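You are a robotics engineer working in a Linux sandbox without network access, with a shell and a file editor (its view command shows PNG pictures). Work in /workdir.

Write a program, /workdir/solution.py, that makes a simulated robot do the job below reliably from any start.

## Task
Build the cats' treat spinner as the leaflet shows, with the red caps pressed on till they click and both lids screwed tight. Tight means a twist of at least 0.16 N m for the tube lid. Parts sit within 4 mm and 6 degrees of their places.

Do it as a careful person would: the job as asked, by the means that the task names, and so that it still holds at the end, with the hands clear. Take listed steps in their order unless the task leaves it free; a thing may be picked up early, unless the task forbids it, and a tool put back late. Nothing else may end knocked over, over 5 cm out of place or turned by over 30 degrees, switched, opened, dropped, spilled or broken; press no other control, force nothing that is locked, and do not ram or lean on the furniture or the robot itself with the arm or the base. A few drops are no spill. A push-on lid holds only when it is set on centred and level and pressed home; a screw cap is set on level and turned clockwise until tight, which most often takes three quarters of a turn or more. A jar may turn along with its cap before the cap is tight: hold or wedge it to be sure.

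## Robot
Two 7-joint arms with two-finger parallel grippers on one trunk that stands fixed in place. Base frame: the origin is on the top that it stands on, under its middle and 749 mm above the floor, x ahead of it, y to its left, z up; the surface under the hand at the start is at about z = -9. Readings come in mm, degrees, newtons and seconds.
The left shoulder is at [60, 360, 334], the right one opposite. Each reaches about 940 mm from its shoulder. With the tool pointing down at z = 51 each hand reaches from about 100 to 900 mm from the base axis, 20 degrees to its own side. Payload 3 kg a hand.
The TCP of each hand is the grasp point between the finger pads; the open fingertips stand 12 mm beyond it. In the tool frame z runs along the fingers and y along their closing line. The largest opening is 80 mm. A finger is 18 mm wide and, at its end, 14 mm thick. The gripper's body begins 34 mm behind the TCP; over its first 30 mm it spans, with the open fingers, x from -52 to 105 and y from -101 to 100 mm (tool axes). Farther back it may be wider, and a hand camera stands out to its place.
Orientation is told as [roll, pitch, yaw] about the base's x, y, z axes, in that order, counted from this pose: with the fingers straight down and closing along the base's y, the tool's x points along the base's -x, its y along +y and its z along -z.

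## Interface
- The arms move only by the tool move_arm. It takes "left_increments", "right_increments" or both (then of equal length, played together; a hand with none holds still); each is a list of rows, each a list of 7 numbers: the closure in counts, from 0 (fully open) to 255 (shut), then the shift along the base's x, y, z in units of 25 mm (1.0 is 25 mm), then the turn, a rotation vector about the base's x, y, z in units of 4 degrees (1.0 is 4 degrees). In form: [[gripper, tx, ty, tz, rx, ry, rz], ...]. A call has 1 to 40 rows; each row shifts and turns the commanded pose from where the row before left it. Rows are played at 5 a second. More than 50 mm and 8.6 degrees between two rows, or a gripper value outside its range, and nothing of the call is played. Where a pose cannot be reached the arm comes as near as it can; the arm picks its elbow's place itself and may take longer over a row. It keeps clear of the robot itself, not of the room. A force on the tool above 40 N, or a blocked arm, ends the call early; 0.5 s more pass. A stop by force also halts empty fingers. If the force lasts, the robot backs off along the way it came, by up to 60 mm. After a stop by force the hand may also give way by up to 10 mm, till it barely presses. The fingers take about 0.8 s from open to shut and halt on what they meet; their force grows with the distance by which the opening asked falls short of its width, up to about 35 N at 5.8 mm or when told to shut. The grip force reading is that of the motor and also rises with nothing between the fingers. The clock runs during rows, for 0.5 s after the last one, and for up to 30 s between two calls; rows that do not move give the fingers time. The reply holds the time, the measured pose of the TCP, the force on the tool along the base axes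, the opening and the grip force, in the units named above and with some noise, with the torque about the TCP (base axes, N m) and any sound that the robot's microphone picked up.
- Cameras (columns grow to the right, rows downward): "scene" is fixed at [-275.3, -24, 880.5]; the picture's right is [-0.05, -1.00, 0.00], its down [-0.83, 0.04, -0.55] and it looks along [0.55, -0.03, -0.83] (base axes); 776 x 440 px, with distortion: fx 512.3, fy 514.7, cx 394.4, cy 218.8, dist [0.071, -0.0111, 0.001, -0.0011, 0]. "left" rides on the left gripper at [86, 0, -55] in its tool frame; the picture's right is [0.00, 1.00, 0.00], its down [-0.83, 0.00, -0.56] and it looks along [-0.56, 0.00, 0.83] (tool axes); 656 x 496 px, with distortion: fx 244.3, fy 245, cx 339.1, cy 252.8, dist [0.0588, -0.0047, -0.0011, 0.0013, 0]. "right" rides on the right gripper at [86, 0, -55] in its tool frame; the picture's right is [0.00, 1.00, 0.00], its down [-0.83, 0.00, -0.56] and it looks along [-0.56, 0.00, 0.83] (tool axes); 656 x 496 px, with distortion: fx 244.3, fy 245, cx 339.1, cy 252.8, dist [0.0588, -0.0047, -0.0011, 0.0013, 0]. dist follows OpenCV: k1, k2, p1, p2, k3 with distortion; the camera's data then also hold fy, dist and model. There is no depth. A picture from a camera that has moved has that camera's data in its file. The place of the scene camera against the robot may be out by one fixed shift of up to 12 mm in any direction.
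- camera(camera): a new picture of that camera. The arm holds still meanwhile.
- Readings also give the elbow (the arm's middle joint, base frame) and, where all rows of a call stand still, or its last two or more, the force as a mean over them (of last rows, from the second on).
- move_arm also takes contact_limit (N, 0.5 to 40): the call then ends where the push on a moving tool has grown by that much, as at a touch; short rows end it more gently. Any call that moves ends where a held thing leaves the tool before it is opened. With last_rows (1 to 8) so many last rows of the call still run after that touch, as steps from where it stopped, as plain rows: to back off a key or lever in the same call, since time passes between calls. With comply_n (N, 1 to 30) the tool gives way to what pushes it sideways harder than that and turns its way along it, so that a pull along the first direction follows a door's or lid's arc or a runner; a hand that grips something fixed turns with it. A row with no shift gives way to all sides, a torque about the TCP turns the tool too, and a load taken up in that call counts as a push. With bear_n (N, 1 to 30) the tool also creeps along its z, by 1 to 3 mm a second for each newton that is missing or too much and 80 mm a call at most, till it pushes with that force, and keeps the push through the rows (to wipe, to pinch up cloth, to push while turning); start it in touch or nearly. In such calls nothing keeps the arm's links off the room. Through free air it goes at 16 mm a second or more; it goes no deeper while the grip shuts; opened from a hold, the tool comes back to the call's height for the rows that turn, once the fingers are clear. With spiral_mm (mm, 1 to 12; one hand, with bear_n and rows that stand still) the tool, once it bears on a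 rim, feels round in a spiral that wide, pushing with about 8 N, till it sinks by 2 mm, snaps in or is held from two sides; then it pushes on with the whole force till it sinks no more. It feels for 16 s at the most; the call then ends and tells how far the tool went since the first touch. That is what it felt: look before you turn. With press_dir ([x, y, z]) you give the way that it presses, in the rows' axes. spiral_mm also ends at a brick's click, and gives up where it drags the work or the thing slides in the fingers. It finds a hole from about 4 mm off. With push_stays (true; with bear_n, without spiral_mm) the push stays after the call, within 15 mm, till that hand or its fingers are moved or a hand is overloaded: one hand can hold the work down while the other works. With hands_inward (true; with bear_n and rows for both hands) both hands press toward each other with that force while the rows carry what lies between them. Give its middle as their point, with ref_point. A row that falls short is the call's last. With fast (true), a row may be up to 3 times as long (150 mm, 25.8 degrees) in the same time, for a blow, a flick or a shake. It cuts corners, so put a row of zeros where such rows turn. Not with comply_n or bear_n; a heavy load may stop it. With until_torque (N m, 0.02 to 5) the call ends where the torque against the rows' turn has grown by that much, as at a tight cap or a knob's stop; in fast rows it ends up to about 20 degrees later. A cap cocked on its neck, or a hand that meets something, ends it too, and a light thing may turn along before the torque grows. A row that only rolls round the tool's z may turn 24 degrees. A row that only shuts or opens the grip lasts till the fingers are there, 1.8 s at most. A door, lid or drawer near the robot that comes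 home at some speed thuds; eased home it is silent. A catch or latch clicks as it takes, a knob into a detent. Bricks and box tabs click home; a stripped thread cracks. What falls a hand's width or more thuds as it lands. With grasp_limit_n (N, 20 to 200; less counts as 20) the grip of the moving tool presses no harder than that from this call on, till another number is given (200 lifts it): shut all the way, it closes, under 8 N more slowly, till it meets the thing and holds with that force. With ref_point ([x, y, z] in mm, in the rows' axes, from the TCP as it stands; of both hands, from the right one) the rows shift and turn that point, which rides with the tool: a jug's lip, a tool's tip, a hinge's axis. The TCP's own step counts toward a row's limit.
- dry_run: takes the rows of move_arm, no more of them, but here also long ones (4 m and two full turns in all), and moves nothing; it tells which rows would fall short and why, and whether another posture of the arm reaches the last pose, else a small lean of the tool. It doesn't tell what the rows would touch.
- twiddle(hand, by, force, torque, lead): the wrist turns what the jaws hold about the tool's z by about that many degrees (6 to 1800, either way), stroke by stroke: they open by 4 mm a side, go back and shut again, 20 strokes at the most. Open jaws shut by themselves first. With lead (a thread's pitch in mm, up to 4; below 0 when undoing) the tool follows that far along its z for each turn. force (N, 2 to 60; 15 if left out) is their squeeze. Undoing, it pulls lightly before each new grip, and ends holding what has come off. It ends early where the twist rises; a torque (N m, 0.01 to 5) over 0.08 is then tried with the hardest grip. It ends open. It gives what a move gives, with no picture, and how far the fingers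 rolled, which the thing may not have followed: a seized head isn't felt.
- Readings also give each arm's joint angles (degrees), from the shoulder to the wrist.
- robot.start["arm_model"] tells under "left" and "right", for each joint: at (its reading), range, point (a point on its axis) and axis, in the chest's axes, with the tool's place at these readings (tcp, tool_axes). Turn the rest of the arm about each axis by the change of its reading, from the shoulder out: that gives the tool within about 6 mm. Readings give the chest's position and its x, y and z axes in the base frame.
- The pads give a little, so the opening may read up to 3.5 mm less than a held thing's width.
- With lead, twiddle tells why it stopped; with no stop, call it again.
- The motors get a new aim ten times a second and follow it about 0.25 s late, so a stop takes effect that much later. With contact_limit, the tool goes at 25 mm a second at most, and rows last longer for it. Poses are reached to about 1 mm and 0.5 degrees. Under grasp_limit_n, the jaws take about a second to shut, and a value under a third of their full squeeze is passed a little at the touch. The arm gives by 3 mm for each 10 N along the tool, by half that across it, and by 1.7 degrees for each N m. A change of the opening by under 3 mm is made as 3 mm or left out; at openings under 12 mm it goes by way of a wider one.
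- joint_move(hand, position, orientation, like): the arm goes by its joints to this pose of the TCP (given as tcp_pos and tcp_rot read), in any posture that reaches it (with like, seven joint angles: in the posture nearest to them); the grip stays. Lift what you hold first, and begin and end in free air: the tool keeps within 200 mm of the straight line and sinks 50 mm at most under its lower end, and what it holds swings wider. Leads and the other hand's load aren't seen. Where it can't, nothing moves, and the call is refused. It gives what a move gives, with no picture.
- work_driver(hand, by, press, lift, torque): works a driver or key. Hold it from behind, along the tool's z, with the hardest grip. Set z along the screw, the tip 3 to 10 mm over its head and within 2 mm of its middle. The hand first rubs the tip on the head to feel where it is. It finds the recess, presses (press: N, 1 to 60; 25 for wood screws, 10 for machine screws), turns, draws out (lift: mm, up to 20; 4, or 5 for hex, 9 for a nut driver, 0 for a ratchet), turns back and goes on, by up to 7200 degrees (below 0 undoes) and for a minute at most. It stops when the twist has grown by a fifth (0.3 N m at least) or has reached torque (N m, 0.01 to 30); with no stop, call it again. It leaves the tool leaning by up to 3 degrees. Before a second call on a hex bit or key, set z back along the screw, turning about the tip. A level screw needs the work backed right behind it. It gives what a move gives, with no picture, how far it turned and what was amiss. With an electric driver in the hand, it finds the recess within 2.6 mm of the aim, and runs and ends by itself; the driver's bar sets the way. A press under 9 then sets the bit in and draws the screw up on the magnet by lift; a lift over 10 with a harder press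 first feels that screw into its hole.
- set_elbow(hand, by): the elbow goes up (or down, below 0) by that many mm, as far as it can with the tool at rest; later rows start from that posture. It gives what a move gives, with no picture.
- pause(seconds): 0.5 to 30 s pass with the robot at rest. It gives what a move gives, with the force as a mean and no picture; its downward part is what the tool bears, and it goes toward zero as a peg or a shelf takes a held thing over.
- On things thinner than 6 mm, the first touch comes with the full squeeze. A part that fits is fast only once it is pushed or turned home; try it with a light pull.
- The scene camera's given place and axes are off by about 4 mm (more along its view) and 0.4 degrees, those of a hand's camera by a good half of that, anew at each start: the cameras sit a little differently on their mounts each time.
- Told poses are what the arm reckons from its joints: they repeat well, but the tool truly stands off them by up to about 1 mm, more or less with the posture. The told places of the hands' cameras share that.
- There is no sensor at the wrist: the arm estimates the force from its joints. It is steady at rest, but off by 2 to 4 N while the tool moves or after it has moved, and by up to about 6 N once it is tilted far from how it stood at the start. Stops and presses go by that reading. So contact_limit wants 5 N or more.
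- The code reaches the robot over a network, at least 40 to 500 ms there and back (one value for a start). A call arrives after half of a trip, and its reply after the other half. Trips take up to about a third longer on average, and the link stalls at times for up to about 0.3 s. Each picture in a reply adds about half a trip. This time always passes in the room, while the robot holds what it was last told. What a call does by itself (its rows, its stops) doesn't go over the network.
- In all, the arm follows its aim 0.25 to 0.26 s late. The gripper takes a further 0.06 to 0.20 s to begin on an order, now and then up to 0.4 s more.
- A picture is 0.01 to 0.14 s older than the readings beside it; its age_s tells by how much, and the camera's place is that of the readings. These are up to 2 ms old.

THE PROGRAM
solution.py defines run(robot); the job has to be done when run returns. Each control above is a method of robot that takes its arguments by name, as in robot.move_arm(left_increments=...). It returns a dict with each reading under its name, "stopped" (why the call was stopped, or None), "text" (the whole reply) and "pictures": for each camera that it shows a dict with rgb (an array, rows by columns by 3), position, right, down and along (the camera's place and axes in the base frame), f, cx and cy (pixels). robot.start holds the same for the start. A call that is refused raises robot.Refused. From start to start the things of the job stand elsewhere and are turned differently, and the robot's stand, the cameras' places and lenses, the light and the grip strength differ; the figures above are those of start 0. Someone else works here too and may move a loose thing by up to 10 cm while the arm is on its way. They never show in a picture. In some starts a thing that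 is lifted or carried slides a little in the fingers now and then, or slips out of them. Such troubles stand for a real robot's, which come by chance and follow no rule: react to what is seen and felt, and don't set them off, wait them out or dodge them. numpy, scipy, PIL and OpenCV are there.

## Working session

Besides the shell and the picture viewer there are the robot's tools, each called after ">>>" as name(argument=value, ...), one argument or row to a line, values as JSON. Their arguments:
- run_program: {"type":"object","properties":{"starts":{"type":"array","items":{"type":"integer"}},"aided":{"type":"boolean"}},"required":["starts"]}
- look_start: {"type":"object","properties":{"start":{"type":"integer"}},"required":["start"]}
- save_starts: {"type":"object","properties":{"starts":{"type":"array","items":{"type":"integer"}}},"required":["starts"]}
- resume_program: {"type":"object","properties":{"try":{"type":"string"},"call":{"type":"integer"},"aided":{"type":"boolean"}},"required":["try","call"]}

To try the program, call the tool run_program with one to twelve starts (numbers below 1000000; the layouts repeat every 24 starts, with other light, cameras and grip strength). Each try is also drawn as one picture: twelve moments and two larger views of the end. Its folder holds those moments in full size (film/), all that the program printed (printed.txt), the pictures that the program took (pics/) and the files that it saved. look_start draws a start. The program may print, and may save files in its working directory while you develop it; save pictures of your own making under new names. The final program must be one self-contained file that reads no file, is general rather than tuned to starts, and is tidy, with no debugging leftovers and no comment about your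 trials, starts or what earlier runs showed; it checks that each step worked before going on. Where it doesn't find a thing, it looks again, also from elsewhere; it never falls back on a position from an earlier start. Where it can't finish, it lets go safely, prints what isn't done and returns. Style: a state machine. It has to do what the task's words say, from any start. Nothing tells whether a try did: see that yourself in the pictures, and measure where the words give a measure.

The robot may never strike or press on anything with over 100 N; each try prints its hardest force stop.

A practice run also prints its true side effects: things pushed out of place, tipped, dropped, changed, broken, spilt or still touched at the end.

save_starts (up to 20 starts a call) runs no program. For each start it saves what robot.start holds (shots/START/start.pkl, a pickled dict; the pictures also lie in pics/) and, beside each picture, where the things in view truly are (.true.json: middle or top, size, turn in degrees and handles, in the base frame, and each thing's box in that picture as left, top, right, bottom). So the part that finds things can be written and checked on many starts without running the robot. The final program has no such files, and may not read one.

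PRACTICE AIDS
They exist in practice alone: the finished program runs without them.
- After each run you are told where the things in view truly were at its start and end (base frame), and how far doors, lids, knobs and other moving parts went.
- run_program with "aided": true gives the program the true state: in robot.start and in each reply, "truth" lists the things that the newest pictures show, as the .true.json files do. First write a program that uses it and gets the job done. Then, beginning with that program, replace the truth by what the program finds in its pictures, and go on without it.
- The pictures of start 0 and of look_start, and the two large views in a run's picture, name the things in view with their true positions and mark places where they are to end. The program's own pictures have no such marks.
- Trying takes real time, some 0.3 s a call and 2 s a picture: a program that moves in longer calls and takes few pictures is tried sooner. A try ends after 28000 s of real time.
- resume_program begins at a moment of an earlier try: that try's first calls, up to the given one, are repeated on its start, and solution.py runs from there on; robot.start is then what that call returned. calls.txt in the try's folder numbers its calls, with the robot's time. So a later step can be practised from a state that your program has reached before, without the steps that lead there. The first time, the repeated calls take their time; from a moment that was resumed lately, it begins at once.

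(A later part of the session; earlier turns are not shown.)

```bash
cd /workdir && cat src/10_geometry.py src/20_parts.py src/55_bench.py
```

```text
"""Builds the cats' treat spinner: three uprights, two tubes, three caps, two lids.

Lengths are in mm, angles in degrees, poses are 4 x 4 matrices in the base frame.
"""
import copy
import itertools
from collections import namedtuple
from contextlib import suppress
from enum import Enum, auto

import cv2
import numpy as np
from numpy.linalg import inv, norm
from scipy import ndimage
from scipy.sparse.csgraph import dijkstra
from scipy.spatial.transform import Rotation

# ---------------------------------------------------------------- geometry

X, Y, Z = np.eye(3)

# A box, or a cylinder along its z; half holds the half sizes.
Solid = namedtuple("Solid", "pose half round")


def first(entry):
    return entry[0]


def shift(offset):
    pose = np.eye(4)
    pose[:3, 3] = offset
    return pose


def turn(rotation_vector):
    pose = np.eye(4)
    pose[:3, :3] = cv2.Rodrigues(np.radians(np.asarray(rotation_vector, float)))[0]
    return pose


def turn_of(pose):
    return Rotation.from_matrix(pose[..., :3, :3]).as_rotvec(degrees=True)


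def place_of(pose):
    return pose[..., :3, 3]


def yaw_of(pose):
    return np.degrees(np.arctan2(pose[1, 0], pose[0, 0]))


def angle_between(a, b):
    return np.degrees(np.arctan2(norm(np.cross(a, b)), np.dot(a, b)))


def near(a, b, distance, angle):
    return norm(place_of(a) - place_of(b)) < distance and norm(turn_of(inv(a) @ b)) < angle


def nearest_in_turn(poses, pose):
    return min(poses, key=lambda other: norm(turn_of(inv(other) @ pose)))


def apply(pose, points):
    """Points (n, 3) carried by one pose or by a stack of poses."""
    return points @ np.swapaxes(pose[..., :3, :3], -1, -2) + pose[..., None, :3, 3]


def steps_between(a, b):
    """Poses on the straight way from a up to, but without, b."""
    offset, rotation = place_of(b) - place_of(a), turn_of(inv(a) @ b)
    count = int(max(norm(offset) / 35, norm(rotation) / 15)) + 1
    return [shift(offset * n / count) @ a @ turn(rotation * n / count) for n in range(count)]


def box(centre, size):
    return Solid(shift(centre), np.array(size) / 2, False)


def cylinder(centre, diameter, length, rotation=(0, 0, 0)):
    return Solid(shift(centre) @ turn(rotation), np.array([diameter, diameter, length]) / 2, True)


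def placed(pose, solids):
    return [solid._replace(pose=pose @ solid.pose) for solid in solids]


def corners(solid):
    if solid.round:
        around = np.radians(np.arange(0, 360, 30))
        unit = [(np.cos(a), np.sin(a), z) for a in around for z in (-1, 1)]
    else:
        unit = list(itertools.product((-1, 1), repeat=3))
    return apply(solid.pose, np.array(unit) * solid.half)


def distance_to(solids, points):
    """Signed distance from each point to the nearest of the solids."""
    flat = points.reshape(-1, 3).T
    nearest = np.full(flat.shape[1], 1e4)
    for solid in solids:
        x, y, z = np.abs(solid.pose[:3, :3].T @ (flat - solid.pose[:3, 3:]))
        if solid.round:
            x, y = np.sqrt(x * x + y * y) - solid.half[0], -1e4
        else:
            x, y = x - solid.half[0], y - solid.half[1]
        z = z - solid.half[2]
        outside = np.sqrt(np.maximum(x, 0) ** 2 + np.maximum(y, 0) ** 2 + np.maximum(z, 0) ** 2)
        inside = np.minimum(np.maximum(np.maximum(x, y), z), 0)
        nearest = np.minimum(nearest, outside + inside)
    return nearest.reshape(points.shape[:-1])


def hidden_by(solids, points, eye):
    """Which points have one of the solids between them and the eye."""
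    hidden = np.zeros(len(points), bool)
    for solid in solids:
        to_solid = inv(solid.pose)
        start = apply(to_solid, points)
        ray = apply(to_solid, eye[None]) - start + 1e-9
        half = solid.half - 0.15
        one, other = (-half - start) / ray, (half - start) / ray
        enter, leave = np.minimum(one, other), np.maximum(one, other)
        if solid.round:
            a = np.sum(ray[:, :2] ** 2, 1)
            b = np.sum(ray[:, :2] * start[:, :2], 1)
            c = np.sum(start[:, :2] ** 2, 1) - half[0] ** 2
            root = np.sqrt(np.maximum(b * b - a * c, 0))
            enter[:, 0], leave[:, 0] = (-b - root) / a, (-b + root) / a
        hidden |= np.maximum(enter.max(1), 0) < np.minimum(leave.min(1), 1)
    return hidden


# ---------------------------------------------------------------- the parts

# Points on a shape's edges, each with its direction and the two faces that meet there.
# A smooth edge shows only where it is the outline.
Edges = namedtuple("Edges", "points along face_a face_b smooth")

# A part's frame is at its middle, with the axes that it has in the finished spinner:
# x along the board and z up. The frames of board and leaflet lie on the table.
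Shape = namedtuple("Shape", "solids edges")

MORTISE_PITCH = 78
BOARD_TOP = 27


def line_edge(start, end, face_a, face_b, smooth=False):
    start, end = np.array(start, float), np.array(end, float)
    length = norm(end - start)
    along = (end - start) / length
    return [(start + along * at, along, face_a, face_b, smooth)
            for at in np.linspace(1.5, length - 1.5, int(2.2 * np.sqrt(length)))]


def ring_edge(centre, radius, flat_face, outward=1):
    """A level circle between a flat face and a wall (outward 0: a painted circle)."""
    radials = [turn(a * Z)[:3, 0] for a in np.linspace(0, 360, int(12 * np.sqrt(radius)), endpoint=False)]
    return [(np.add(centre, radius * r), np.cross(Z, r), flat_face, outward * r if outward else flat_face, False)
            for r in radials]


def solid_edges(solid):
    half, found = solid.half, []
    if solid.round:
        found = ring_edge(half * Z, half[0], Z) + ring_edge(-half * Z, half[0], -Z)
        for angle in range(0, 360, 6):
            before, radial, after = (turn((angle + d) * Z)[:3, 0] for d in (-3, 0, 3))
            found += line_edge(half * (radial - Z), half * (radial + Z), before, after, True)
    else:
        for along, a, b in ((X, Y, Z), (Y, Z, X), (Z, X, Y)):
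            for face_a, face_b in itertools.product((a, -a), (b, -b)):
                middle = face_a + face_b
                found += line_edge(half * (middle - along), half * (middle + along), face_a, face_b)
    axes = solid.pose[:3, :3]
    return [(axes @ p + place_of(solid.pose), axes @ t, axes @ a, axes @ b, s) for p, t, a, b, s in found]


def bundle(edge_points):
    return Edges(*map(np.array, zip(*edge_points)))


def shape(solids, more_edges=()):
    """A shape from its solids, without the seams where they join."""
    found = [edge for solid in solids for edge in solid_edges(solid)]
    edges = bundle(found)
    sharp = ~edges.smooth[:, None]
    free = np.minimum(distance_to(solids, edges.points + 0.6 * edges.face_a - 0.3 * edges.face_b * sharp),
                      distance_to(solids, edges.points + 0.6 * edges.face_b - 0.3 * edges.face_a * sharp)) > 0
    return Shape(solids, bundle(list(itertools.compress(found, free)) + list(more_edges)))


def joined(posed_shapes):
    """One shape from several, each given with its pose."""
    solids, edges = [], []
    for pose, (own_solids, (points, *directions, smooth)) in posed_shapes:
        solids += placed(pose, own_solids)
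        edges.append((apply(pose, points), *(vectors @ pose[:3, :3].T for vectors in directions), smooth))
    return Shape(solids, Edges(*map(np.concatenate, zip(*edges))))


def socket_rim(centre, face):
    """The rim of a hole that takes the end of an upright."""
    half, found = np.array([8.3, 20.3, 0]), []
    for across, along in ((X, Y), (-X, Y), (Y, X), (-Y, X)):
        found += line_edge(centre + half * (across - along), centre + half * (across + along), face, face)
    return found


def finger_edges():
    """The lines that the hand's camera sees on its wide open fingers, in the tool frame."""
    strokes = [[(8.75, 40, 9.3), (8.75, 49.35, 9.3), (8.75, 49.35, -5.7)],
               [(8.75, 48.5, -5.7), (-8.75, 48.5, -5.7), (-8.75, 40, -5.7)],
               [(8.75, 54.5, 9.3), (8.75, 54.5, -5.7)],
               [(8.75, 56, -6.2), (8.75, 67, -21.8), (8.75, 67, -31)],
               [(8.75, 52.7, -23), (8.75, 52.7, -31)]]
    for stroke, side in itertools.product(strokes, (-1, 1)):
        points = np.array(stroke) * (1, side, 1)
        for start, end in zip(points, points[1:]):
            yield from line_edge(start, end, X, X)


FINGERS = Shape([], bundle(finger_edges()))
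LID_DOTS = np.array([12.7 * turn(angle * Z)[:3, 0] + 8 * Z for angle in (0, 120, 240)])
LID_DOT_RADIUS = 6

LEAFLET_SHEET = Solid(turn(63 * X) @ shift(148 * Y), np.array([210, 148, 1]), False)

SHAPES = {
    "leaflet": shape([LEAFLET_SHEET]),
    "board": shape([box((0, 0, BOARD_TOP / 2), (249.2, 149.2, BOARD_TOP))]
                   + [box((0, y, BOARD_TOP + 2.8), (245.4, 7.4, 5.6)) for y in (-69, 69)],
                   [edge for n in (-1, 0, 1) for edge in socket_rim((n * MORTISE_PITCH, 0, BOARD_TOP), Z)]),
    "upright": shape([box((0, 0, -13.9), (15.6, 39.4, 106.8))]
                     + [box((0, y, 53.4), (15.6, 14.8, 27.8)) for y in (-12.3, 12.3)]),
    "tube": shape([cylinder((0, 0, -6.6), 44, 81.8), cylinder((0, 0, 40.9), 39.4, 13.2)]
                  + [cylinder((side * x, 0, 12.5), diameter, length, 90 * Y) for side in (-1, 1)
                     for x, diameter, length in ((26, 13, 10), (34.5, 8, 7))],
                  ring_edge(47.5 * Z, 18, Z, -1)),
    "cap": shape([box((0, 0, 0), (22.2, 46.2, 16.6))], socket_rim(-8.3 * Z, -Z)),
    "lid": Shape([cylinder((0, 0, 0), 47.4, 16), cylinder((0, 0, -6), 51.6, 4)],
                 bundle(ring_edge(8 * Z, 23.7, Z) + ring_edge(-8 * Z, 25.9, -Z) + ring_edge(-8 * Z, 20.6, -Z, -1)
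                        + [edge for dot in LID_DOTS for edge in ring_edge(dot, LID_DOT_RADIUS, Z, 0)])),
}


def corners_of(kind, pose):
    return np.vstack([corners(solid) for solid in placed(pose, SHAPES[kind].solids)])


def heights_of(kind, pose):
    return corners_of(kind, pose)[:, 2]


def detail(kind, region):
    solids, edges = SHAPES[kind]
    return Shape(solids, Edges(*(column[distance_to(region, edges.points) < 0] for column in edges)))


DETAILS = {"tube": detail("tube", [box((x, 0, 12), (20, 30, 30)) for x in (-33, 33)]),
           "upright": detail("upright", [box((0, 0, 50), (30, 11, 32))]),
           "lid": detail("lid", [cylinder(8 * Z, 40, 2)])}


# ---------------------------------------------------------------- what is known of the bench

# The places of the parts on the board, in the leaflet's order of work.
SEATS = {kind: [shift((index * MORTISE_PITCH, 0, height)) for index in indices]
         for kind, indices, height in (("upright", (-1, 0, 1), 74.5), ("tube", (-0.5, 0.5), 105.5),
                                       ("cap", (-1, 0, 1), 141.5), ("lid", (-0.5, 0.5), 153.5))}

SYMMETRIES = {kind: [turn(angle * Z) for angle in range(0, 360, 30 if kind == "lid" else 180)]
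              for kind in SEATS}

LID_TRAVEL = 4.8

# The least product of colour score and edge agreement at which a thing counts as found.
LEAST_MERIT = {"board": 0.3, "leaflet": 0.3, "upright": 0.38, "tube": 0.19, "cap": 0.3, "lid": 0.17}


def beyond(bearing, distance):
    """All the space behind an upright plane."""
    return Solid(turn(bearing * Z) @ shift((distance + 500) * X), np.array([500, 2000, 2000]), False)


def sits_at(kind, pose, seat):
    """Whether a part is in its seat, but for being pressed or screwed home."""
    if kind == "lid":
        x, y, z = place_of(inv(seat) @ pose)
        return np.hypot(x, y) < 3 and -LID_TRAVEL - 3 < z < 2.5 and angle_between(pose[:3, 2], Z) < 5
    return any(near(pose @ symmetry, seat, 4, 7) for symmetry in SYMMETRIES[kind])


class Thing:
    """pose is None while it is not known; seat is None while the thing is loose."""

    def __init__(self, kind, colour):
        self.kind, self.colour, self.pose, self.seat = kind, colour, None, None

    def solids(self):
        if self.kind == "leaflet":
            return placed(self.pose, [LEAFLET_SHEET, box((0, 165, 130), (420, 60, 260))])
        return placed(self.pose, SHAPES[self.kind].solids)


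class Bench:
    def __init__(self):
        self.table, self.wall = 0, None
        self.board, self.leaflet = Thing("board", "pale wood"), Thing("leaflet", "warm")
        self.parts = [Thing(kind, colour) for kind, colour, count in (
            ("upright", "orange", 3), ("tube", "teal", 1), ("tube", "orange", 1),
            ("cap", "red", 3), ("lid", "white", 2)) for _ in range(count)]
        self.things = [self.board, self.leaflet] + self.parts

    def missing(self):
        return [thing for thing in self.things if thing.pose is None]

    def loose(self):
        return [part for part in self.parts if part.pose is not None and part.seat is None]

    def fitted(self):
        return [part for part in self.parts if part.seat is not None]

    def open_seats(self, kind):
        taken = [part.seat for part in self.fitted() if part.kind == kind]
        return [seat for seat in range(len(SEATS[kind])) if seat not in taken]

    def due(self):
        """The kind of part to fit next, or None when all are fitted."""
        return next((kind for kind in SEATS if self.open_seats(kind)), None)

    def lies_as_usual(self, part):
        lie = LIES[part.kind]
        return (abs(place_of(part.pose)[2] - self.table - place_of(lie)[2]) < 3
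                and abs(angle_between(part.pose[:3, 2], Z) - angle_between(lie[:3, 2], Z)) < 7)

    def solids(self, *without):
        return [solid for thing in self.things if thing.pose is not None and thing not in without
                for solid in thing.solids()]

    def bounds(self):
        """The space that the arms stay out of: all but a little, until the bench has been seen."""
        if self.wall is None or self.leaflet.pose is None:
            return [beyond(0, 700), beyond(28, 620), beyond(55, 530), box((1300, 0, 0), (1800, 3000, 560))]
        bearing, distance = self.wall
        places = np.array([place_of(thing.pose) for thing in self.things if thing.pose is not None])
        return [beyond(bearing, distance - 8)] + [
            beyond(side, max(780, 170 + (places @ turn(side * Z)[:3, 0]).max()))
            for side in (bearing - 90, bearing + 90)]

    def ground(self, rise=0):
        return [box((0, 0, self.table + rise - 200), (4000, 4000, 400))]

    def obstacles(self, *without, floor=0):
        return self.bounds() + self.solids(*without) + self.ground(floor)

    def on_table(self, spot):
        """Whether a spot is sure to be on the table top."""
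        return spot[0] > 60 and -420 < spot[1] < 330

    def bare_table(self, eye):
        """Points of the empty table top round the spot under a camera."""
        reach = 1.2 * (eye[2] - self.table) + 100
        points = grid(eye[:2] - reach, eye[:2] + reach, reach / 30, self.table).reshape(-1, 3)
        points = points[(points[:, 0] > 100) & (np.abs(points[:, 1]) < 560)]
        return points[distance_to(self.bounds()[:3] + self.solids() + ROBOT_BODY, points) > 25]

    def find(self, views, things, area=WHOLE_TABLE):
        """Looks for these things in an area, and notes the poses of those that it finds."""
        top = None
        for thing in things:
            large = thing in (self.board, self.leaflet)
            if large or top is None or top.cell > 3:
                top = TopView(views, self.table, *area, 6 if large else 2.5)
            others, best = self.solids(thing, *(self.fitted() if large else ())) + ROBOT_BODY, LEAST_MERIT[thing.kind]
            for score, pose in top.candidates(thing.kind, thing.colour, LIES[thing.kind], others, 1 if large else 4):
                fit = Fit(pose, score, 0) if thing is self.leaflet else settle(views, thing.kind, pose, others)
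                if fit.agreement * score > best:
                    best = fit.agreement * score
                    self.put(thing, fit.pose)

    def unexplained(self, views, part):
        """The views without the known things of a part's colour, and the colour to look for in them."""
        alike = [solid for other in self.parts if other.pose is not None and other.colour == part.colour
                 for solid in other.solids()]
        return [view.without(alike) for view in views], "bright" if part.kind == "lid" else part.colour

    def likely_spots(self, views, part):
        views, colour = self.unexplained(views, part)
        return coloured_spots(views, colour, self.table, self.solids() + self.ground(),
                              self.bounds()[:1] + self.leaflet.solids() + ROBOT_BODY)

    def find_fallen(self, far_views, close_views, part, spot):
        """Looks for a part in any pose near a spot, and notes its pose if it is there."""
        others = self.solids() + ROBOT_BODY
        views, colour = self.unexplained(far_views + close_views, part)
        poses = [pose @ change for pose in poses_in_colour(views, part.kind, colour, spot, others + self.ground())
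                 for change in LOOKALIKES[part.kind]]
        seats = [self.board.pose @ SEATS[part.kind][seat] for seat in self.open_seats(part.kind)]
        poses += [seat for seat in seats if norm(place_of(seat) - spot) < 70]
        fits = [fit_freely(close_views, part.kind, pose, others) for pose in poses]
        fits = [fit for fit in fits if fit.agreement > 0.5 and fit.count > 30 * len(close_views)]
        if fits:
            part.pose = self.rested(part, max(fits, key=lambda fit: (fit.agreement - 0.4) * fit.count).pose)

    def rested(self, part, pose):
        """A pose, set exactly level and onto the table or the board where it nearly is so."""
        axis = max(np.vstack([pose[:3, :3].T, -pose[:3, :3].T]), key=lambda axis: axis[2])
        level = nudge(shift(place_of(pose)), [0, 0, 0, *np.degrees(np.cross(axis, Z))]) @ pose
        if np.abs(heights_of(part.kind, level) - heights_of(part.kind, pose)).max() < 1.6:
            pose = level
        lowest = min(corners_of(part.kind, pose), key=lambda corner: corner[2])
        over_board = distance_to(self.board.solids(), np.array([*lowest[:2], self.table + 5])) < 0
        gap = lowest[2] - self.table - BOARD_TOP * over_board
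        return shift(-gap * Z) @ pose if -5 < gap < 2.5 else pose

    def review(self, views):
        """Forgets the poses of those loose things that the views do not show where they were."""
        for thing in self.loose() + [self.board] * (self.board.pose is not None):
            fit = settle(views, thing.kind, thing.pose, self.solids(thing) + ROBOT_BODY)
            if (fit.agreement < 0.35 or norm(place_of(fit.pose) - place_of(thing.pose)) > 5
                    or angle_between(fit.pose[:3, 2], thing.pose[:3, 2]) > 6):
                thing.pose = None

    def seat_under(self, part):
        """The open seat in which a loose part happens to sit, or None."""
        for seat in self.open_seats(part.kind):
            if sits_at(part.kind, part.pose, self.board.pose @ SEATS[part.kind][seat]):
                return seat
        return None

    def put(self, thing, pose):
        """Notes a thing's pose; what is fitted to the board goes with it."""
        if thing is self.board:
            self.table = place_of(pose)[2]
            for part in self.fitted():
                part.pose = pose @ part.on_board
        thing.pose = pose

    def fit(self, part, seat, pose):
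        part.seat, part.pose, part.on_board = seat, pose, inv(self.board.pose) @ pose

    def track_board(self, view, spot):
        """Brings the pose of the board and all that is on it up to date, most exactly at that spot."""
        built = [self.board] + self.fitted()
        outline = joined([(inv(self.board.pose) @ thing.pose, SHAPES[thing.kind]) for thing in built])
        fit = seek_edges([view], outline, self.board.pose, shift(spot), (3, 3, 2, 0.3, 0.3, 1.5),
                         self.solids(*built) + ROBOT_BODY)
        if fit.count >= 60 and fit.agreement >= 0.45:
            self.put(self.board, nudge(shift(spot), [0, 0, 0, *np.degrees(np.cross(fit.pose[:3, 2], Z))]) @ fit.pose)
        return fit.count < 60 or fit.agreement >= 0.45

    def track_loose(self, view, wanted):
        """Brings the loose parts that a view shows well up to date, and above all the wanted one."""
        for part in self.loose():
            outline, others, place = SHAPES[part.kind], self.solids(part) + ROBOT_BODY, place_of(part.pose)
            points = corners_of(part.kind, part.pose)
            if part is not wanted and (norm(place - place_of(view.pose)) > 350 or not view.shows(points).all()
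                                       or hidden_by(others, points, place_of(view.pose)).any()):
                continue
            fit = seek_edges([view], outline, part.pose, shift(place), (3, 3, 0.3, 0.01, 0.01, 4), others)
            if fit.agreement < (0.42 if part is wanted else 0.3):
                lay_as_usual = self.lies_as_usual(part)
                part.pose = None
                if lay_as_usual:
                    self.find([view], [part], (place[:2] - 180, place[:2] + 180))
            elif part is wanted:
                part.pose = right_way_round([view], part.kind, fit.pose, others, trust=0.1)
```

```bash
cd /workdir && cat src/40_vision.py src/50_finding.py src/52_fallen.py
```

```text
# ---------------------------------------------------------------- pictures

# Brightness and two colour differences, weighted so that shadows count for little.
CONTRAST = np.array([[0.2, 0.2, 0.2], [1, -1, 0], [0, 1, -1]], np.float32)

# The range of hue and the least saturation.
COLOURS = {"pale wood": (27.5, 42, 0.33), "orange": (12, 27.5, 0.4), "red": (-20, 12, 0.42),
           "teal": (155, 192, 0.3), "warm": (-20, 70, 0.05), "cool": (130, 250, 0.06)}


def sample(image, pixels):
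    """The image's values at an (n, m, 2) array of pixel positions."""
    return cv2.remap(image, pixels.astype(np.float32), None, cv2.INTER_LINEAR)


class View:
    """A picture with its camera. The camera's frame has x to the right, y down and z ahead."""

    def __init__(self, picture):
        self.rgb = np.asarray(picture["rgb"], np.float32)
        self.pose = shift(picture["position"])
        left, _, right = np.linalg.svd(np.transpose([picture[axis] for axis in ("right", "down", "along")]))
        self.pose[:3, :3] = left @ right
        self.focal = np.array([picture["f"], picture.get("fy", picture["f"])])
        self.centre = np.array([picture["cx"], picture["cy"]])
        self.distortion = np.array(picture.get("dist", np.zeros(5)), float)
        self.usable = np.zeros(self.rgb.shape[:2], np.uint8)
        self.usable[3:-3, 3:-3] = 1
        self.masks = {}

    def project(self, points):
        local = (points - place_of(self.pose)) @ self.pose[:3, :3]
        depth = np.maximum(local[..., 2], 0.4 * np.hypot(local[..., 0], local[..., 1]) + 1e-6)
        x, y = local[..., 0] / depth, local[..., 1] / depth
        k1, k2, p1, p2, k3 = self.distortion
        r2 = x * x + y * y
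        gain = 1 + r2 * (k1 + r2 * (k2 + r2 * k3))
        return np.stack([x * gain + 2 * p1 * x * y + p2 * (r2 + 2 * x * x),
                         y * gain + 2 * p2 * x * y + p1 * (r2 + 2 * y * y)], -1) * self.focal + self.centre

    def shows(self, points):
        return sample(self.usable, self.project(points)[None])[0] > 0

    def without(self, solids):
        """This view with what these solids cover marked as not usable."""
        view = copy.copy(self)
        view.usable = self.usable.copy()
        for solid in solids:
            hull = cv2.convexHull(np.rint(self.project(corners(solid))).astype(np.int32))
            cv2.fillConvexPoly(view.usable, hull, 0)
            cv2.polylines(view.usable, [hull], True, 0, 3)
        return view

    def balance(self, table_points):
        """Takes the colour cast out, so that the table top comes out grey."""
        colours = sample(self.rgb, self.project(table_points)[None])[0][self.shows(table_points)] + 1
        greyish = colours[(colours.min(1) > 0.72 * colours.max(1)) & (colours.max(1) < 250)]
        if len(greyish) > 30:
            self.rgb = self.rgb / np.median(greyish / greyish.mean(1, keepdims=True), 0)

    def mask(self, colour):
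        """Where the picture has that colour. White is a level; bright is whiter than what is round it."""
        if colour not in self.masks:
            smooth = cv2.GaussianBlur(self.rgb, (0, 0), 1.5 if colour in ("warm", "cool") else 0.6)
            hue, saturation, value = cv2.split(cv2.cvtColor(smooth, cv2.COLOR_RGB2HSV))
            if colour == "white":
                mask = np.log(smooth[..., 0] + 20) - 5 - saturation * (value > 60)
            elif colour == "bright":
                level, patch = np.uint8(np.clip(100 * self.mask("white") + 180, 0, 255)), np.ones((13, 13))
                around = np.maximum(cv2.medianBlur(level, 121), cv2.morphologyEx(level, cv2.MORPH_OPEN, patch))
                mask = np.clip((np.float32(level) - around) / 12 - 0.5, 0, 1) * (saturation < 0.2)
                mask = cv2.morphologyEx(mask, cv2.MORPH_CLOSE, patch)
            else:
                low, high, least = COLOURS[colour]
                mask = np.float32(((hue - low) % 360 < high - low) & (saturation > least))
            self.masks[colour] = mask
        return self.masks[colour]

    def edges_seen(self, outline, pose, others=()):
        """The points and directions, in the base frame, of those edges that this view shows."""
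        edges, eye = outline.edges, place_of(inv(pose) @ self.pose)
        rays = eye - edges.points
        rays /= norm(rays, axis=1, keepdims=True)
        a, b = np.sum(rays * edges.face_a, 1), np.sum(rays * edges.face_b, 1)
        index = np.flatnonzero((a * b <= 0) | (~edges.smooth & (np.minimum(a, b) > 0.15)))
        index = index[~hidden_by(outline.solids, edges.points[index], eye)]
        points, along = apply(pose, edges.points[index]), edges.along[index] @ pose[:3, :3].T
        if not len(points):
            return points, along
        keep = self.shows(points) & ~hidden_by(others, points, place_of(self.pose))
        return points[keep], along[keep]

    def normals(self, points, along):
        tangents = self.project(points + 0.1 * along) - self.project(points)
        return tangents[:, ::-1] * (1, -1) / (norm(tangents, axis=1, keepdims=True) + 1e-9)

    def edge_strength(self, pixels, normals, offsets):
        """The contrast across each edge point, at these offsets along its normal."""
        def colours(further):
            across = pixels[:, None] + normals[:, None] * (offsets + further)[:, None]
            beside = normals[:, None, ::-1] * (1, -1)
            return np.mean([sample(self.rgb, across + side * beside) for side in (-1, 0, 1)], 0)

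        before, after = colours(-0.9), colours(0.9)
        brightness = cv2.blur((before + after).max(2) / 2, (25, 1), borderType=cv2.BORDER_REPLICATE)
        return norm((after - before) @ CONTRAST.T, axis=2), brightness + 30


# ---------------------------------------------------------------- fitting shapes to edges

# agreement is the share of the edge points that lie on an edge in the pictures.
Fit = namedtuple("Fit", "pose agreement count")


def nudge(frame, step):
    """The motion by a shift and a turn (six numbers) along and about the axes of a frame."""
    return frame @ shift(step[:3]) @ turn(step[3:]) @ inv(frame)


def edge_slopes(view, points, normals, frame):
    """By how many pixels each edge point moves along its normal for each kind of nudge."""
    pixels = view.project(points)
    return np.transpose([np.sum((view.project(apply(nudge(frame, 0.05 * step), points)) - pixels) * normals, 1)
                         for step in np.eye(6)]) / 0.05


def fit_edges(views, outline, pose, frame, leeway, others=(), reaches=(4, 3, 2, 1.5, 1.5)):
    """Moves a shape onto the edges nearest to it, by about leeway (six numbers, in a frame) at most."""
    leeway, total = np.array(leeway, float), np.zeros(6)
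    for reach in reaches:
        slopes, misses, weights, aligned = [], [], [], []
        for view in views:
            points, along = view.edges_seen(outline, nudge(frame, total * leeway) @ pose, others)
            if len(points) < 5:
                continue
            normals, offsets = view.normals(points, along), np.arange(-2 * reach, 2 * reach + 0.1, 0.5)
            pixels = view.project(points)
            strength, brightness = view.edge_strength(pixels, normals, offsets)
            is_peak = (strength[:, 1:-1] >= strength[:, :-2]) & (strength[:, 1:-1] > strength[:, 2:])
            merit = np.tanh(strength / brightness / 0.25) * np.exp(-0.5 * (offsets / reach) ** 2)
            rows, best = np.arange(len(points)), np.argmax(merit[:, 1:-1] * is_peak, 1)
            before, peak, after = (strength[rows, best + n] for n in range(3))
            between = (after - before) / np.maximum(2 * peak - before - after, 1e-6) / 4
            misses.append(offsets[best + 1] + between.clip(-0.5, 0.5))
            weights.append(is_peak[rows, best] * np.tanh(peak / brightness[rows, best] / 0.08) ** 2)
            slopes.append(edge_slopes(view, points, normals, frame) * leeway)
            lengthwise, _ = view.edge_strength(pixels, normals[:, ::-1] * (1, -1), np.array([-1., 0, 1]))
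            aligned.append(peak > 2 * lengthwise.mean(1))
        if not slopes:
            return Fit(pose, 0, 0)
        slopes, misses, weights, aligned = map(np.concatenate, (slopes, misses, weights, aligned))
        step = np.zeros(6)
        for tolerance in reach * np.array([1, 0.6, 0.4, 0.4]):
            trust = weights / (1 + ((misses - slopes @ step) / tolerance) ** 2) ** 2
            step = np.linalg.solve(slopes.T * trust @ slopes + np.eye(6), slopes.T * trust @ misses - total)
        total += step
    on_edge = (np.abs(misses - slopes @ step) < 1) & (weights > 0.12) & aligned
    return Fit(nudge(frame, total * leeway) @ pose, on_edge.mean(), len(misses))


def seek_edges(views, outline, pose, frame, leeway, others=()):
    """Like fit_edges, but first tries poses all over the leeway for the one that lies on most edges."""
    leeway = np.array(leeway, float)
    steps = np.random.default_rng(0).uniform(-1, 1, (6000, 6))
    steps[::2] *= 0.4
    merit, count = np.zeros(len(steps)), 0
    for view in views:
        points, along = view.edges_seen(outline, pose, others)
        if len(points) < 5:
            continue
        normals, offsets = view.normals(points, along), np.arange(-45, 45.1, 0.5)
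        strength, brightness = view.edge_strength(view.project(points), normals, offsets)
        strength = cv2.dilate(np.tanh(strength / brightness / 0.15), np.ones((1, 3)))
        strength = cv2.GaussianBlur(strength, (9, 1), 1.5)
        moves = (steps * leeway) @ edge_slopes(view, points, normals, frame).T
        columns = np.rint(2 * (moves - offsets[0])).astype(int).clip(0, len(offsets) - 1)
        merit += strength[np.arange(len(points)), columns].sum(1)
        count += len(points)
    best = np.argsort(0.01 * count * norm(steps, axis=1) - merit)[:3]
    fits = [fit_edges(views, outline, nudge(frame, step * leeway * (leeway >= 1)) @ pose, frame, leeway, others)
            for step in [np.zeros(6), *steps[best]]]
    return max(fits, key=lambda fit: fit.agreement + 0.02 * (fit is fits[0]))


# ---------------------------------------------------------------- finding things on the table

WHOLE_TABLE = np.array([(-250, -1000), (950, 700)])

# How each thing lies on the table, from the spot under its middle.
LIES = {"board": np.eye(4), "leaflet": np.eye(4), "upright": shift(8 * Z) @ turn(90 * Y),
        "tube": shift(47.5 * Z), "cap": shift(8.5 * Z), "lid": shift(8 * Z)}


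def grid(low, high, cell, height=0):
    x, y = np.meshgrid(*(np.arange(a, b + cell / 2, cell) for a, b in zip(low, high)), indexing="ij")
    return np.stack([x, y, np.full(x.shape, height)], -1)


def pattern(kind, lie):
    """Points that should show a thing's colour, and points that should not."""
    if kind == "leaflet":
        points = grid((-235, -160), (235, 175), 10).reshape(-1, 3)
        points = points[np.isin(points[:, 1], (-160, -130, -10, 130, 170))]
        inside = np.all(np.abs(points) < LEAFLET_SHEET.half, 1)
        return apply(LEAFLET_SHEET.pose, points[inside]), apply(LEAFLET_SHEET.pose, points[~inside])
    solids = placed(lie, SHAPES[kind].solids)
    extent = corners_of(kind, lie).max(0)
    top = BOARD_TOP if kind == "board" else extent[2]
    points = np.vstack([grid(-extent[:2] - 10, extent[:2] + 10, 1.5, height).reshape(-1, 3)
                        for height in np.arange(round(top) - 1, 0, -40)])
    distance = distance_to(solids, points)
    inside, outside = distance < 0, (distance > 3) & (distance < 10)
    if kind == "lid" and lie[2, 2] > 0:
        dotted = norm(points[:, None, :2] - LID_DOTS[:, :2], axis=2).min(1) < LID_DOT_RADIUS
        return points[inside & ~dotted], np.vstack([points[dotted], points[outside][::7]])
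    return points[inside], points[outside]


class TopView:
    """Maps of an area from above, at any height, as the mean of what several views show there."""

    def __init__(self, views, table, low, high, cell):
        self.views, self.cell, self.spots, self.layers = views, cell, grid(low, high, cell, table), {}

    def layer(self, colour, height):
        if (colour, height) not in self.layers:
            total, count = 0, 0.05
            for view in self.views:
                pixels = view.project(self.spots + height * Z)
                usable = np.float32(sample(view.usable, pixels))
                total, count = total + usable * sample(view.mask(colour), pixels), count + usable
            self.layers[colour, height] = total / count
        return self.layers[colour, height]

    def match(self, colour, inside, outside, yaw):
        """For each spot, how much more of the colour the one set of points shows than the other."""
        points = apply(turn(yaw * Z), np.vstack([inside, outside]))
        weights = np.repeat([1 / len(inside), -1 / len(outside)], [len(inside), len(outside)])
        cells, heights = np.rint(points[:, :2] / self.cell).astype(int), np.rint(points[:, 2])
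        reach, score = np.abs(cells).max(0), 0
        for height in np.unique(heights):
            kernel = np.zeros(2 * reach + 1, np.float32)
            np.add.at(kernel, tuple((cells + reach)[heights == height].T), weights[heights == height])
            score += cv2.filter2D(self.layer(colour, height), -1, kernel, borderType=cv2.BORDER_CONSTANT)
        return score

    def candidates(self, kind, colour, lie, others, count):
        """The best matching poses of a thing in that lie and outside the others, with their scores."""
        inside, outside = pattern(kind, lie)
        yaws = {"leaflet": range(-150, -10, 4), "board": range(0, 180, 4), "lid": range(0, 120, 15),
                "upright": range(0, 360, 9)}.get(kind, range(0, 180, 15))
        best, best_yaw = np.zeros(self.spots.shape[:2]), np.zeros(self.spots.shape[:2])
        for yaw in yaws:
            score = self.match(colour, inside, outside, yaw)
            best_yaw[score > best] = yaw
            best = np.maximum(best, score)
        likely = best > 0.25
        best[likely] *= distance_to(others, self.spots[likely] + 8 * Z) > 5
        for _ in range(count):
            cell = np.unravel_index(np.argmax(best), best.shape)
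            if best[cell] <= 0.25:
                break
            yield best[cell], shift(self.spots[cell]) @ turn(best_yaw[cell] * Z) @ lie
            best[norm(self.spots - self.spots[cell], axis=2) < (40 if kind == "upright" else 26)] = 0

    def wall(self):
        """Bearing and distance of the line where the table gives way to the darker, bluish wall."""
        seen = np.any([sample(view.usable, view.project(self.spots)) for view in self.views], 0)
        seen &= self.layer("warm", 0) < 0.1

        def rise(colour, strips, width):
            total, count = (np.convolve(np.bincount(strips, weights, 400), np.ones(width))
                            for weights in (self.layer(colour, 0)[seen], None))
            mean, enough = total / (count + 1e-6), np.tanh(count / width / 60)
            return ((np.roll(mean, -width) - mean) * np.roll(enough, -width) * enough)[70:220]

        lines = []
        for bearing in range(-30, 75):
            strips = (self.spots[seen] @ turn(bearing * Z)[:3, 0] / 5).clip(0).astype(int)
            score = rise("cool", strips, 10) - 2 * rise("white", strips, 2)
            lines.append((score.max(), bearing, 5 * (71 + score.argmax())))
        return max(lines)[1:] if max(lines)[0] > 0.25 else None


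def right_way_round(views, kind, pose, others, trust=0):
    """A pose, turned to where the views show the upright's slot, the tube's pins or the lid's dots.

    trust is the lead in agreement that the pose as it stands is given.
    """
    if kind not in DETAILS:
        return pose
    turns = [180 * X] if kind == "upright" else [angle * Z for angle in range(-88, 90, 8) if angle]
    leeway = (0.1, 0.1, 0.1, 0.01, 0.01, 0.01 if kind == "upright" else 8)
    fits = [fit_edges(views, DETAILS[kind], pose @ turn(by), pose, leeway, others, (3, 2, 1))
            for by in [0 * X] + turns]
    return max(fits, key=lambda fit: (fit.agreement - 0.3 + trust * (fit is fits[0])) * fit.count ** 0.3).pose


def settle(views, kind, pose, others):
    """Fits a thing that lies on the table near this pose, in each of the views that show it best."""
    outline, frame, fits = SHAPES[kind], shift(place_of(pose)), []
    leeway = (8, 8, 14, 0.01, 0.01, 4) if kind == "board" else (6, 6, 0.5, 0.01, 0.01, 9)
    shown = [len(view.edges_seen(outline, pose, others)[0]) / norm(place_of(view.pose) - place_of(pose))
             for view in views]
    for index in np.argsort(shown)[-5 if kind == "board" else -3:]:
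        if shown[index] >= 0.6 * max(shown):
            found = seek_edges([views[index]], outline, pose, frame, leeway, others).pose
            found = right_way_round([views[index]], kind, found, others)
            fits.append(fit_edges([views[index]], outline, found, frame, np.divide(leeway, 3), others))
    typical = max(fits, key=lambda fit: sum(abs(fit.pose[:3, 0] @ other.pose[:3, 0])
                                            + fit.pose[:3, 2] @ other.pose[:3, 2] for other in fits))
    place = np.median([place_of(fit.pose) for fit in fits], 0)
    return Fit(shift(place - place_of(typical.pose)) @ typical.pose,
               np.median([fit.agreement for fit in fits]), typical.count)


# ---------------------------------------------------------------- finding a part that lies anyhow

# Changes of pose that leave the space with a part's colour about as it is.
LOOKALIKES = {"upright": [np.eye(4)], "tube": [np.eye(4), turn(180 * X)],
              "cap": [turn(angle * Y) for angle in range(0, 360, 90)],
              "lid": [shift(rise * Z) @ turn(angle * X) for rise in (0, 16) for angle in (0, 180)]}


def coloured_points(kind):
    """Points of a part that show its colour from every side; for the lid, a ring on its bright face."""
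    if kind == "lid":
        return bundle(ring_edge(8 * Z, 22, Z)).points
    points = np.random.default_rng(0).uniform(-1, 1, (400, 3)) * np.abs(SHAPES[kind].edges.points).max(0)
    return points[distance_to(SHAPES[kind].solids, points) < 0]


def colour_share(views, colour, points, others):
    """For each point, the share of the views with a free sight of it that show the colour there."""
    shown, seen = [], []
    for view in views:
        pixels = view.project(points.reshape(-1, *points.shape[-2:]))
        seen.append(sample(view.usable, pixels).reshape(points.shape[:-1]) > 0)
        shown.append(sample(view.mask(colour), pixels).reshape(points.shape[:-1]) * seen[-1])
    likely = np.sum(shown, 0) > 0.9
    for view, in_sight in zip(views, seen):
        in_sight[likely] &= ~hidden_by(others, points[likely], place_of(view.pose))
    return np.sum(np.multiply(shown, seen), 0) / (np.sum(seen, 0) + 0.7)


def coloured_spots(views, colour, table, others, barred):
    """The spots on the table, or on what stands on it, that most look like something of that colour."""
    points = np.array([grid(*WHOLE_TABLE, 7, table + height) for height in (14, 28, 42, 70, 100, 130, 148, 162)])
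    share = colour_share(views, colour, points, others) ** 2
    merit = ndimage.gaussian_filter(share, (0, 1.5, 1.5)) - 2 * ndimage.gaussian_filter(share, (0, 12, 12))
    points, merit = points[merit > 0.03], merit[merit > 0.03]
    distance = distance_to(others, points)
    merit *= (distance > 0) * (distance_to(barred, points) > 12) * np.clip(2 - distance / 35, 0, 1)
    while merit.any():
        close = norm(points - points[merit.argmax()], axis=1) < 75
        yield np.average(points[close], 0, merit[close] ** 3)
        merit[close] = 0


def poses_in_colour(views, kind, colour, spot, others):
    """Some different poses near a spot in which a part best fills the space that shows its colour."""
    random, inside = np.random.default_rng(0), coloured_points(kind)
    cell = norm(inside, axis=1).max() / 20 + 0.6
    points = spot + cell * np.moveaxis(np.mgrid[-30:30, -30:30, -30:30], 0, -1)
    share = colour_share(views, colour, points, others) ** 3
    merit = ndimage.gaussian_filter(share, 0.6) + (distance_to(others, points).clip(-8, -2) + 2) / 4

    def score(poses):
        cells = (apply(poses, inside) - points[0, 0, 0]) / cell
        return ndimage.map_coordinates(merit, cells.T, order=1).mean(0)

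    poses = np.tile(np.eye(4), (60, 1, 1))
    poses[:, :3, :3] = Rotation.from_quat(random.normal(size=(len(poses), 4))).as_matrix()
    weights = merit.ravel().clip(0) ** 3 + 1e-12
    poses[:, :3, 3] = random.choice(points.reshape(-1, 3), len(poses), p=weights / weights.sum())
    for spread in np.geomspace(10, 1, 250):
        moved = poses.copy()
        moved[:, :3, :3] @= Rotation.from_rotvec(random.normal(0, spread / 30, (len(poses), 3))).as_matrix()
        moved[:, :3, 3] += random.normal(0, spread / 2, (len(poses), 3))
        poses = np.where((score(moved) > score(poses))[:, None, None], moved, poses)
    poses = poses[np.argsort(-score(poses))]
    for _ in range(3):
        if len(poses) and score(poses[:1])[0] > 0.1:
            yield poses[0]
            apart = distance_to(placed(poses[0], SHAPES[kind].solids), apply(poses, inside)).max(1)
            poses = poses[(apart > 6) & (score(poses) > 0.85 * score(poses[:1]))]


def fit_freely(views, kind, pose, others):
    """Fits a part near this pose to all the views, and judges the fit in each of them."""
    outline = SHAPES[kind]
    for leeway in ((7, 7, 7, 12, 12, 12), (3, 3, 3, 5, 5, 5)):
        pose = seek_edges(views, outline, pose, pose, leeway, others).pose
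        pose = right_way_round(views, kind, pose, others)
    pose = fit_edges(views, outline, pose, pose, (2, 2, 2, 3, 3, 3), others).pose
    fits = [fit_edges([view], outline, pose, pose, (0.7, 0.7, 0.7, 0.1, 0.1, 0.1), others, (2, 1.5)) for view in views]
    count = sum(fit.count for fit in fits)
    return Fit(pose, sum(fit.agreement * fit.count for fit in fits) / max(count, 1), count)
```

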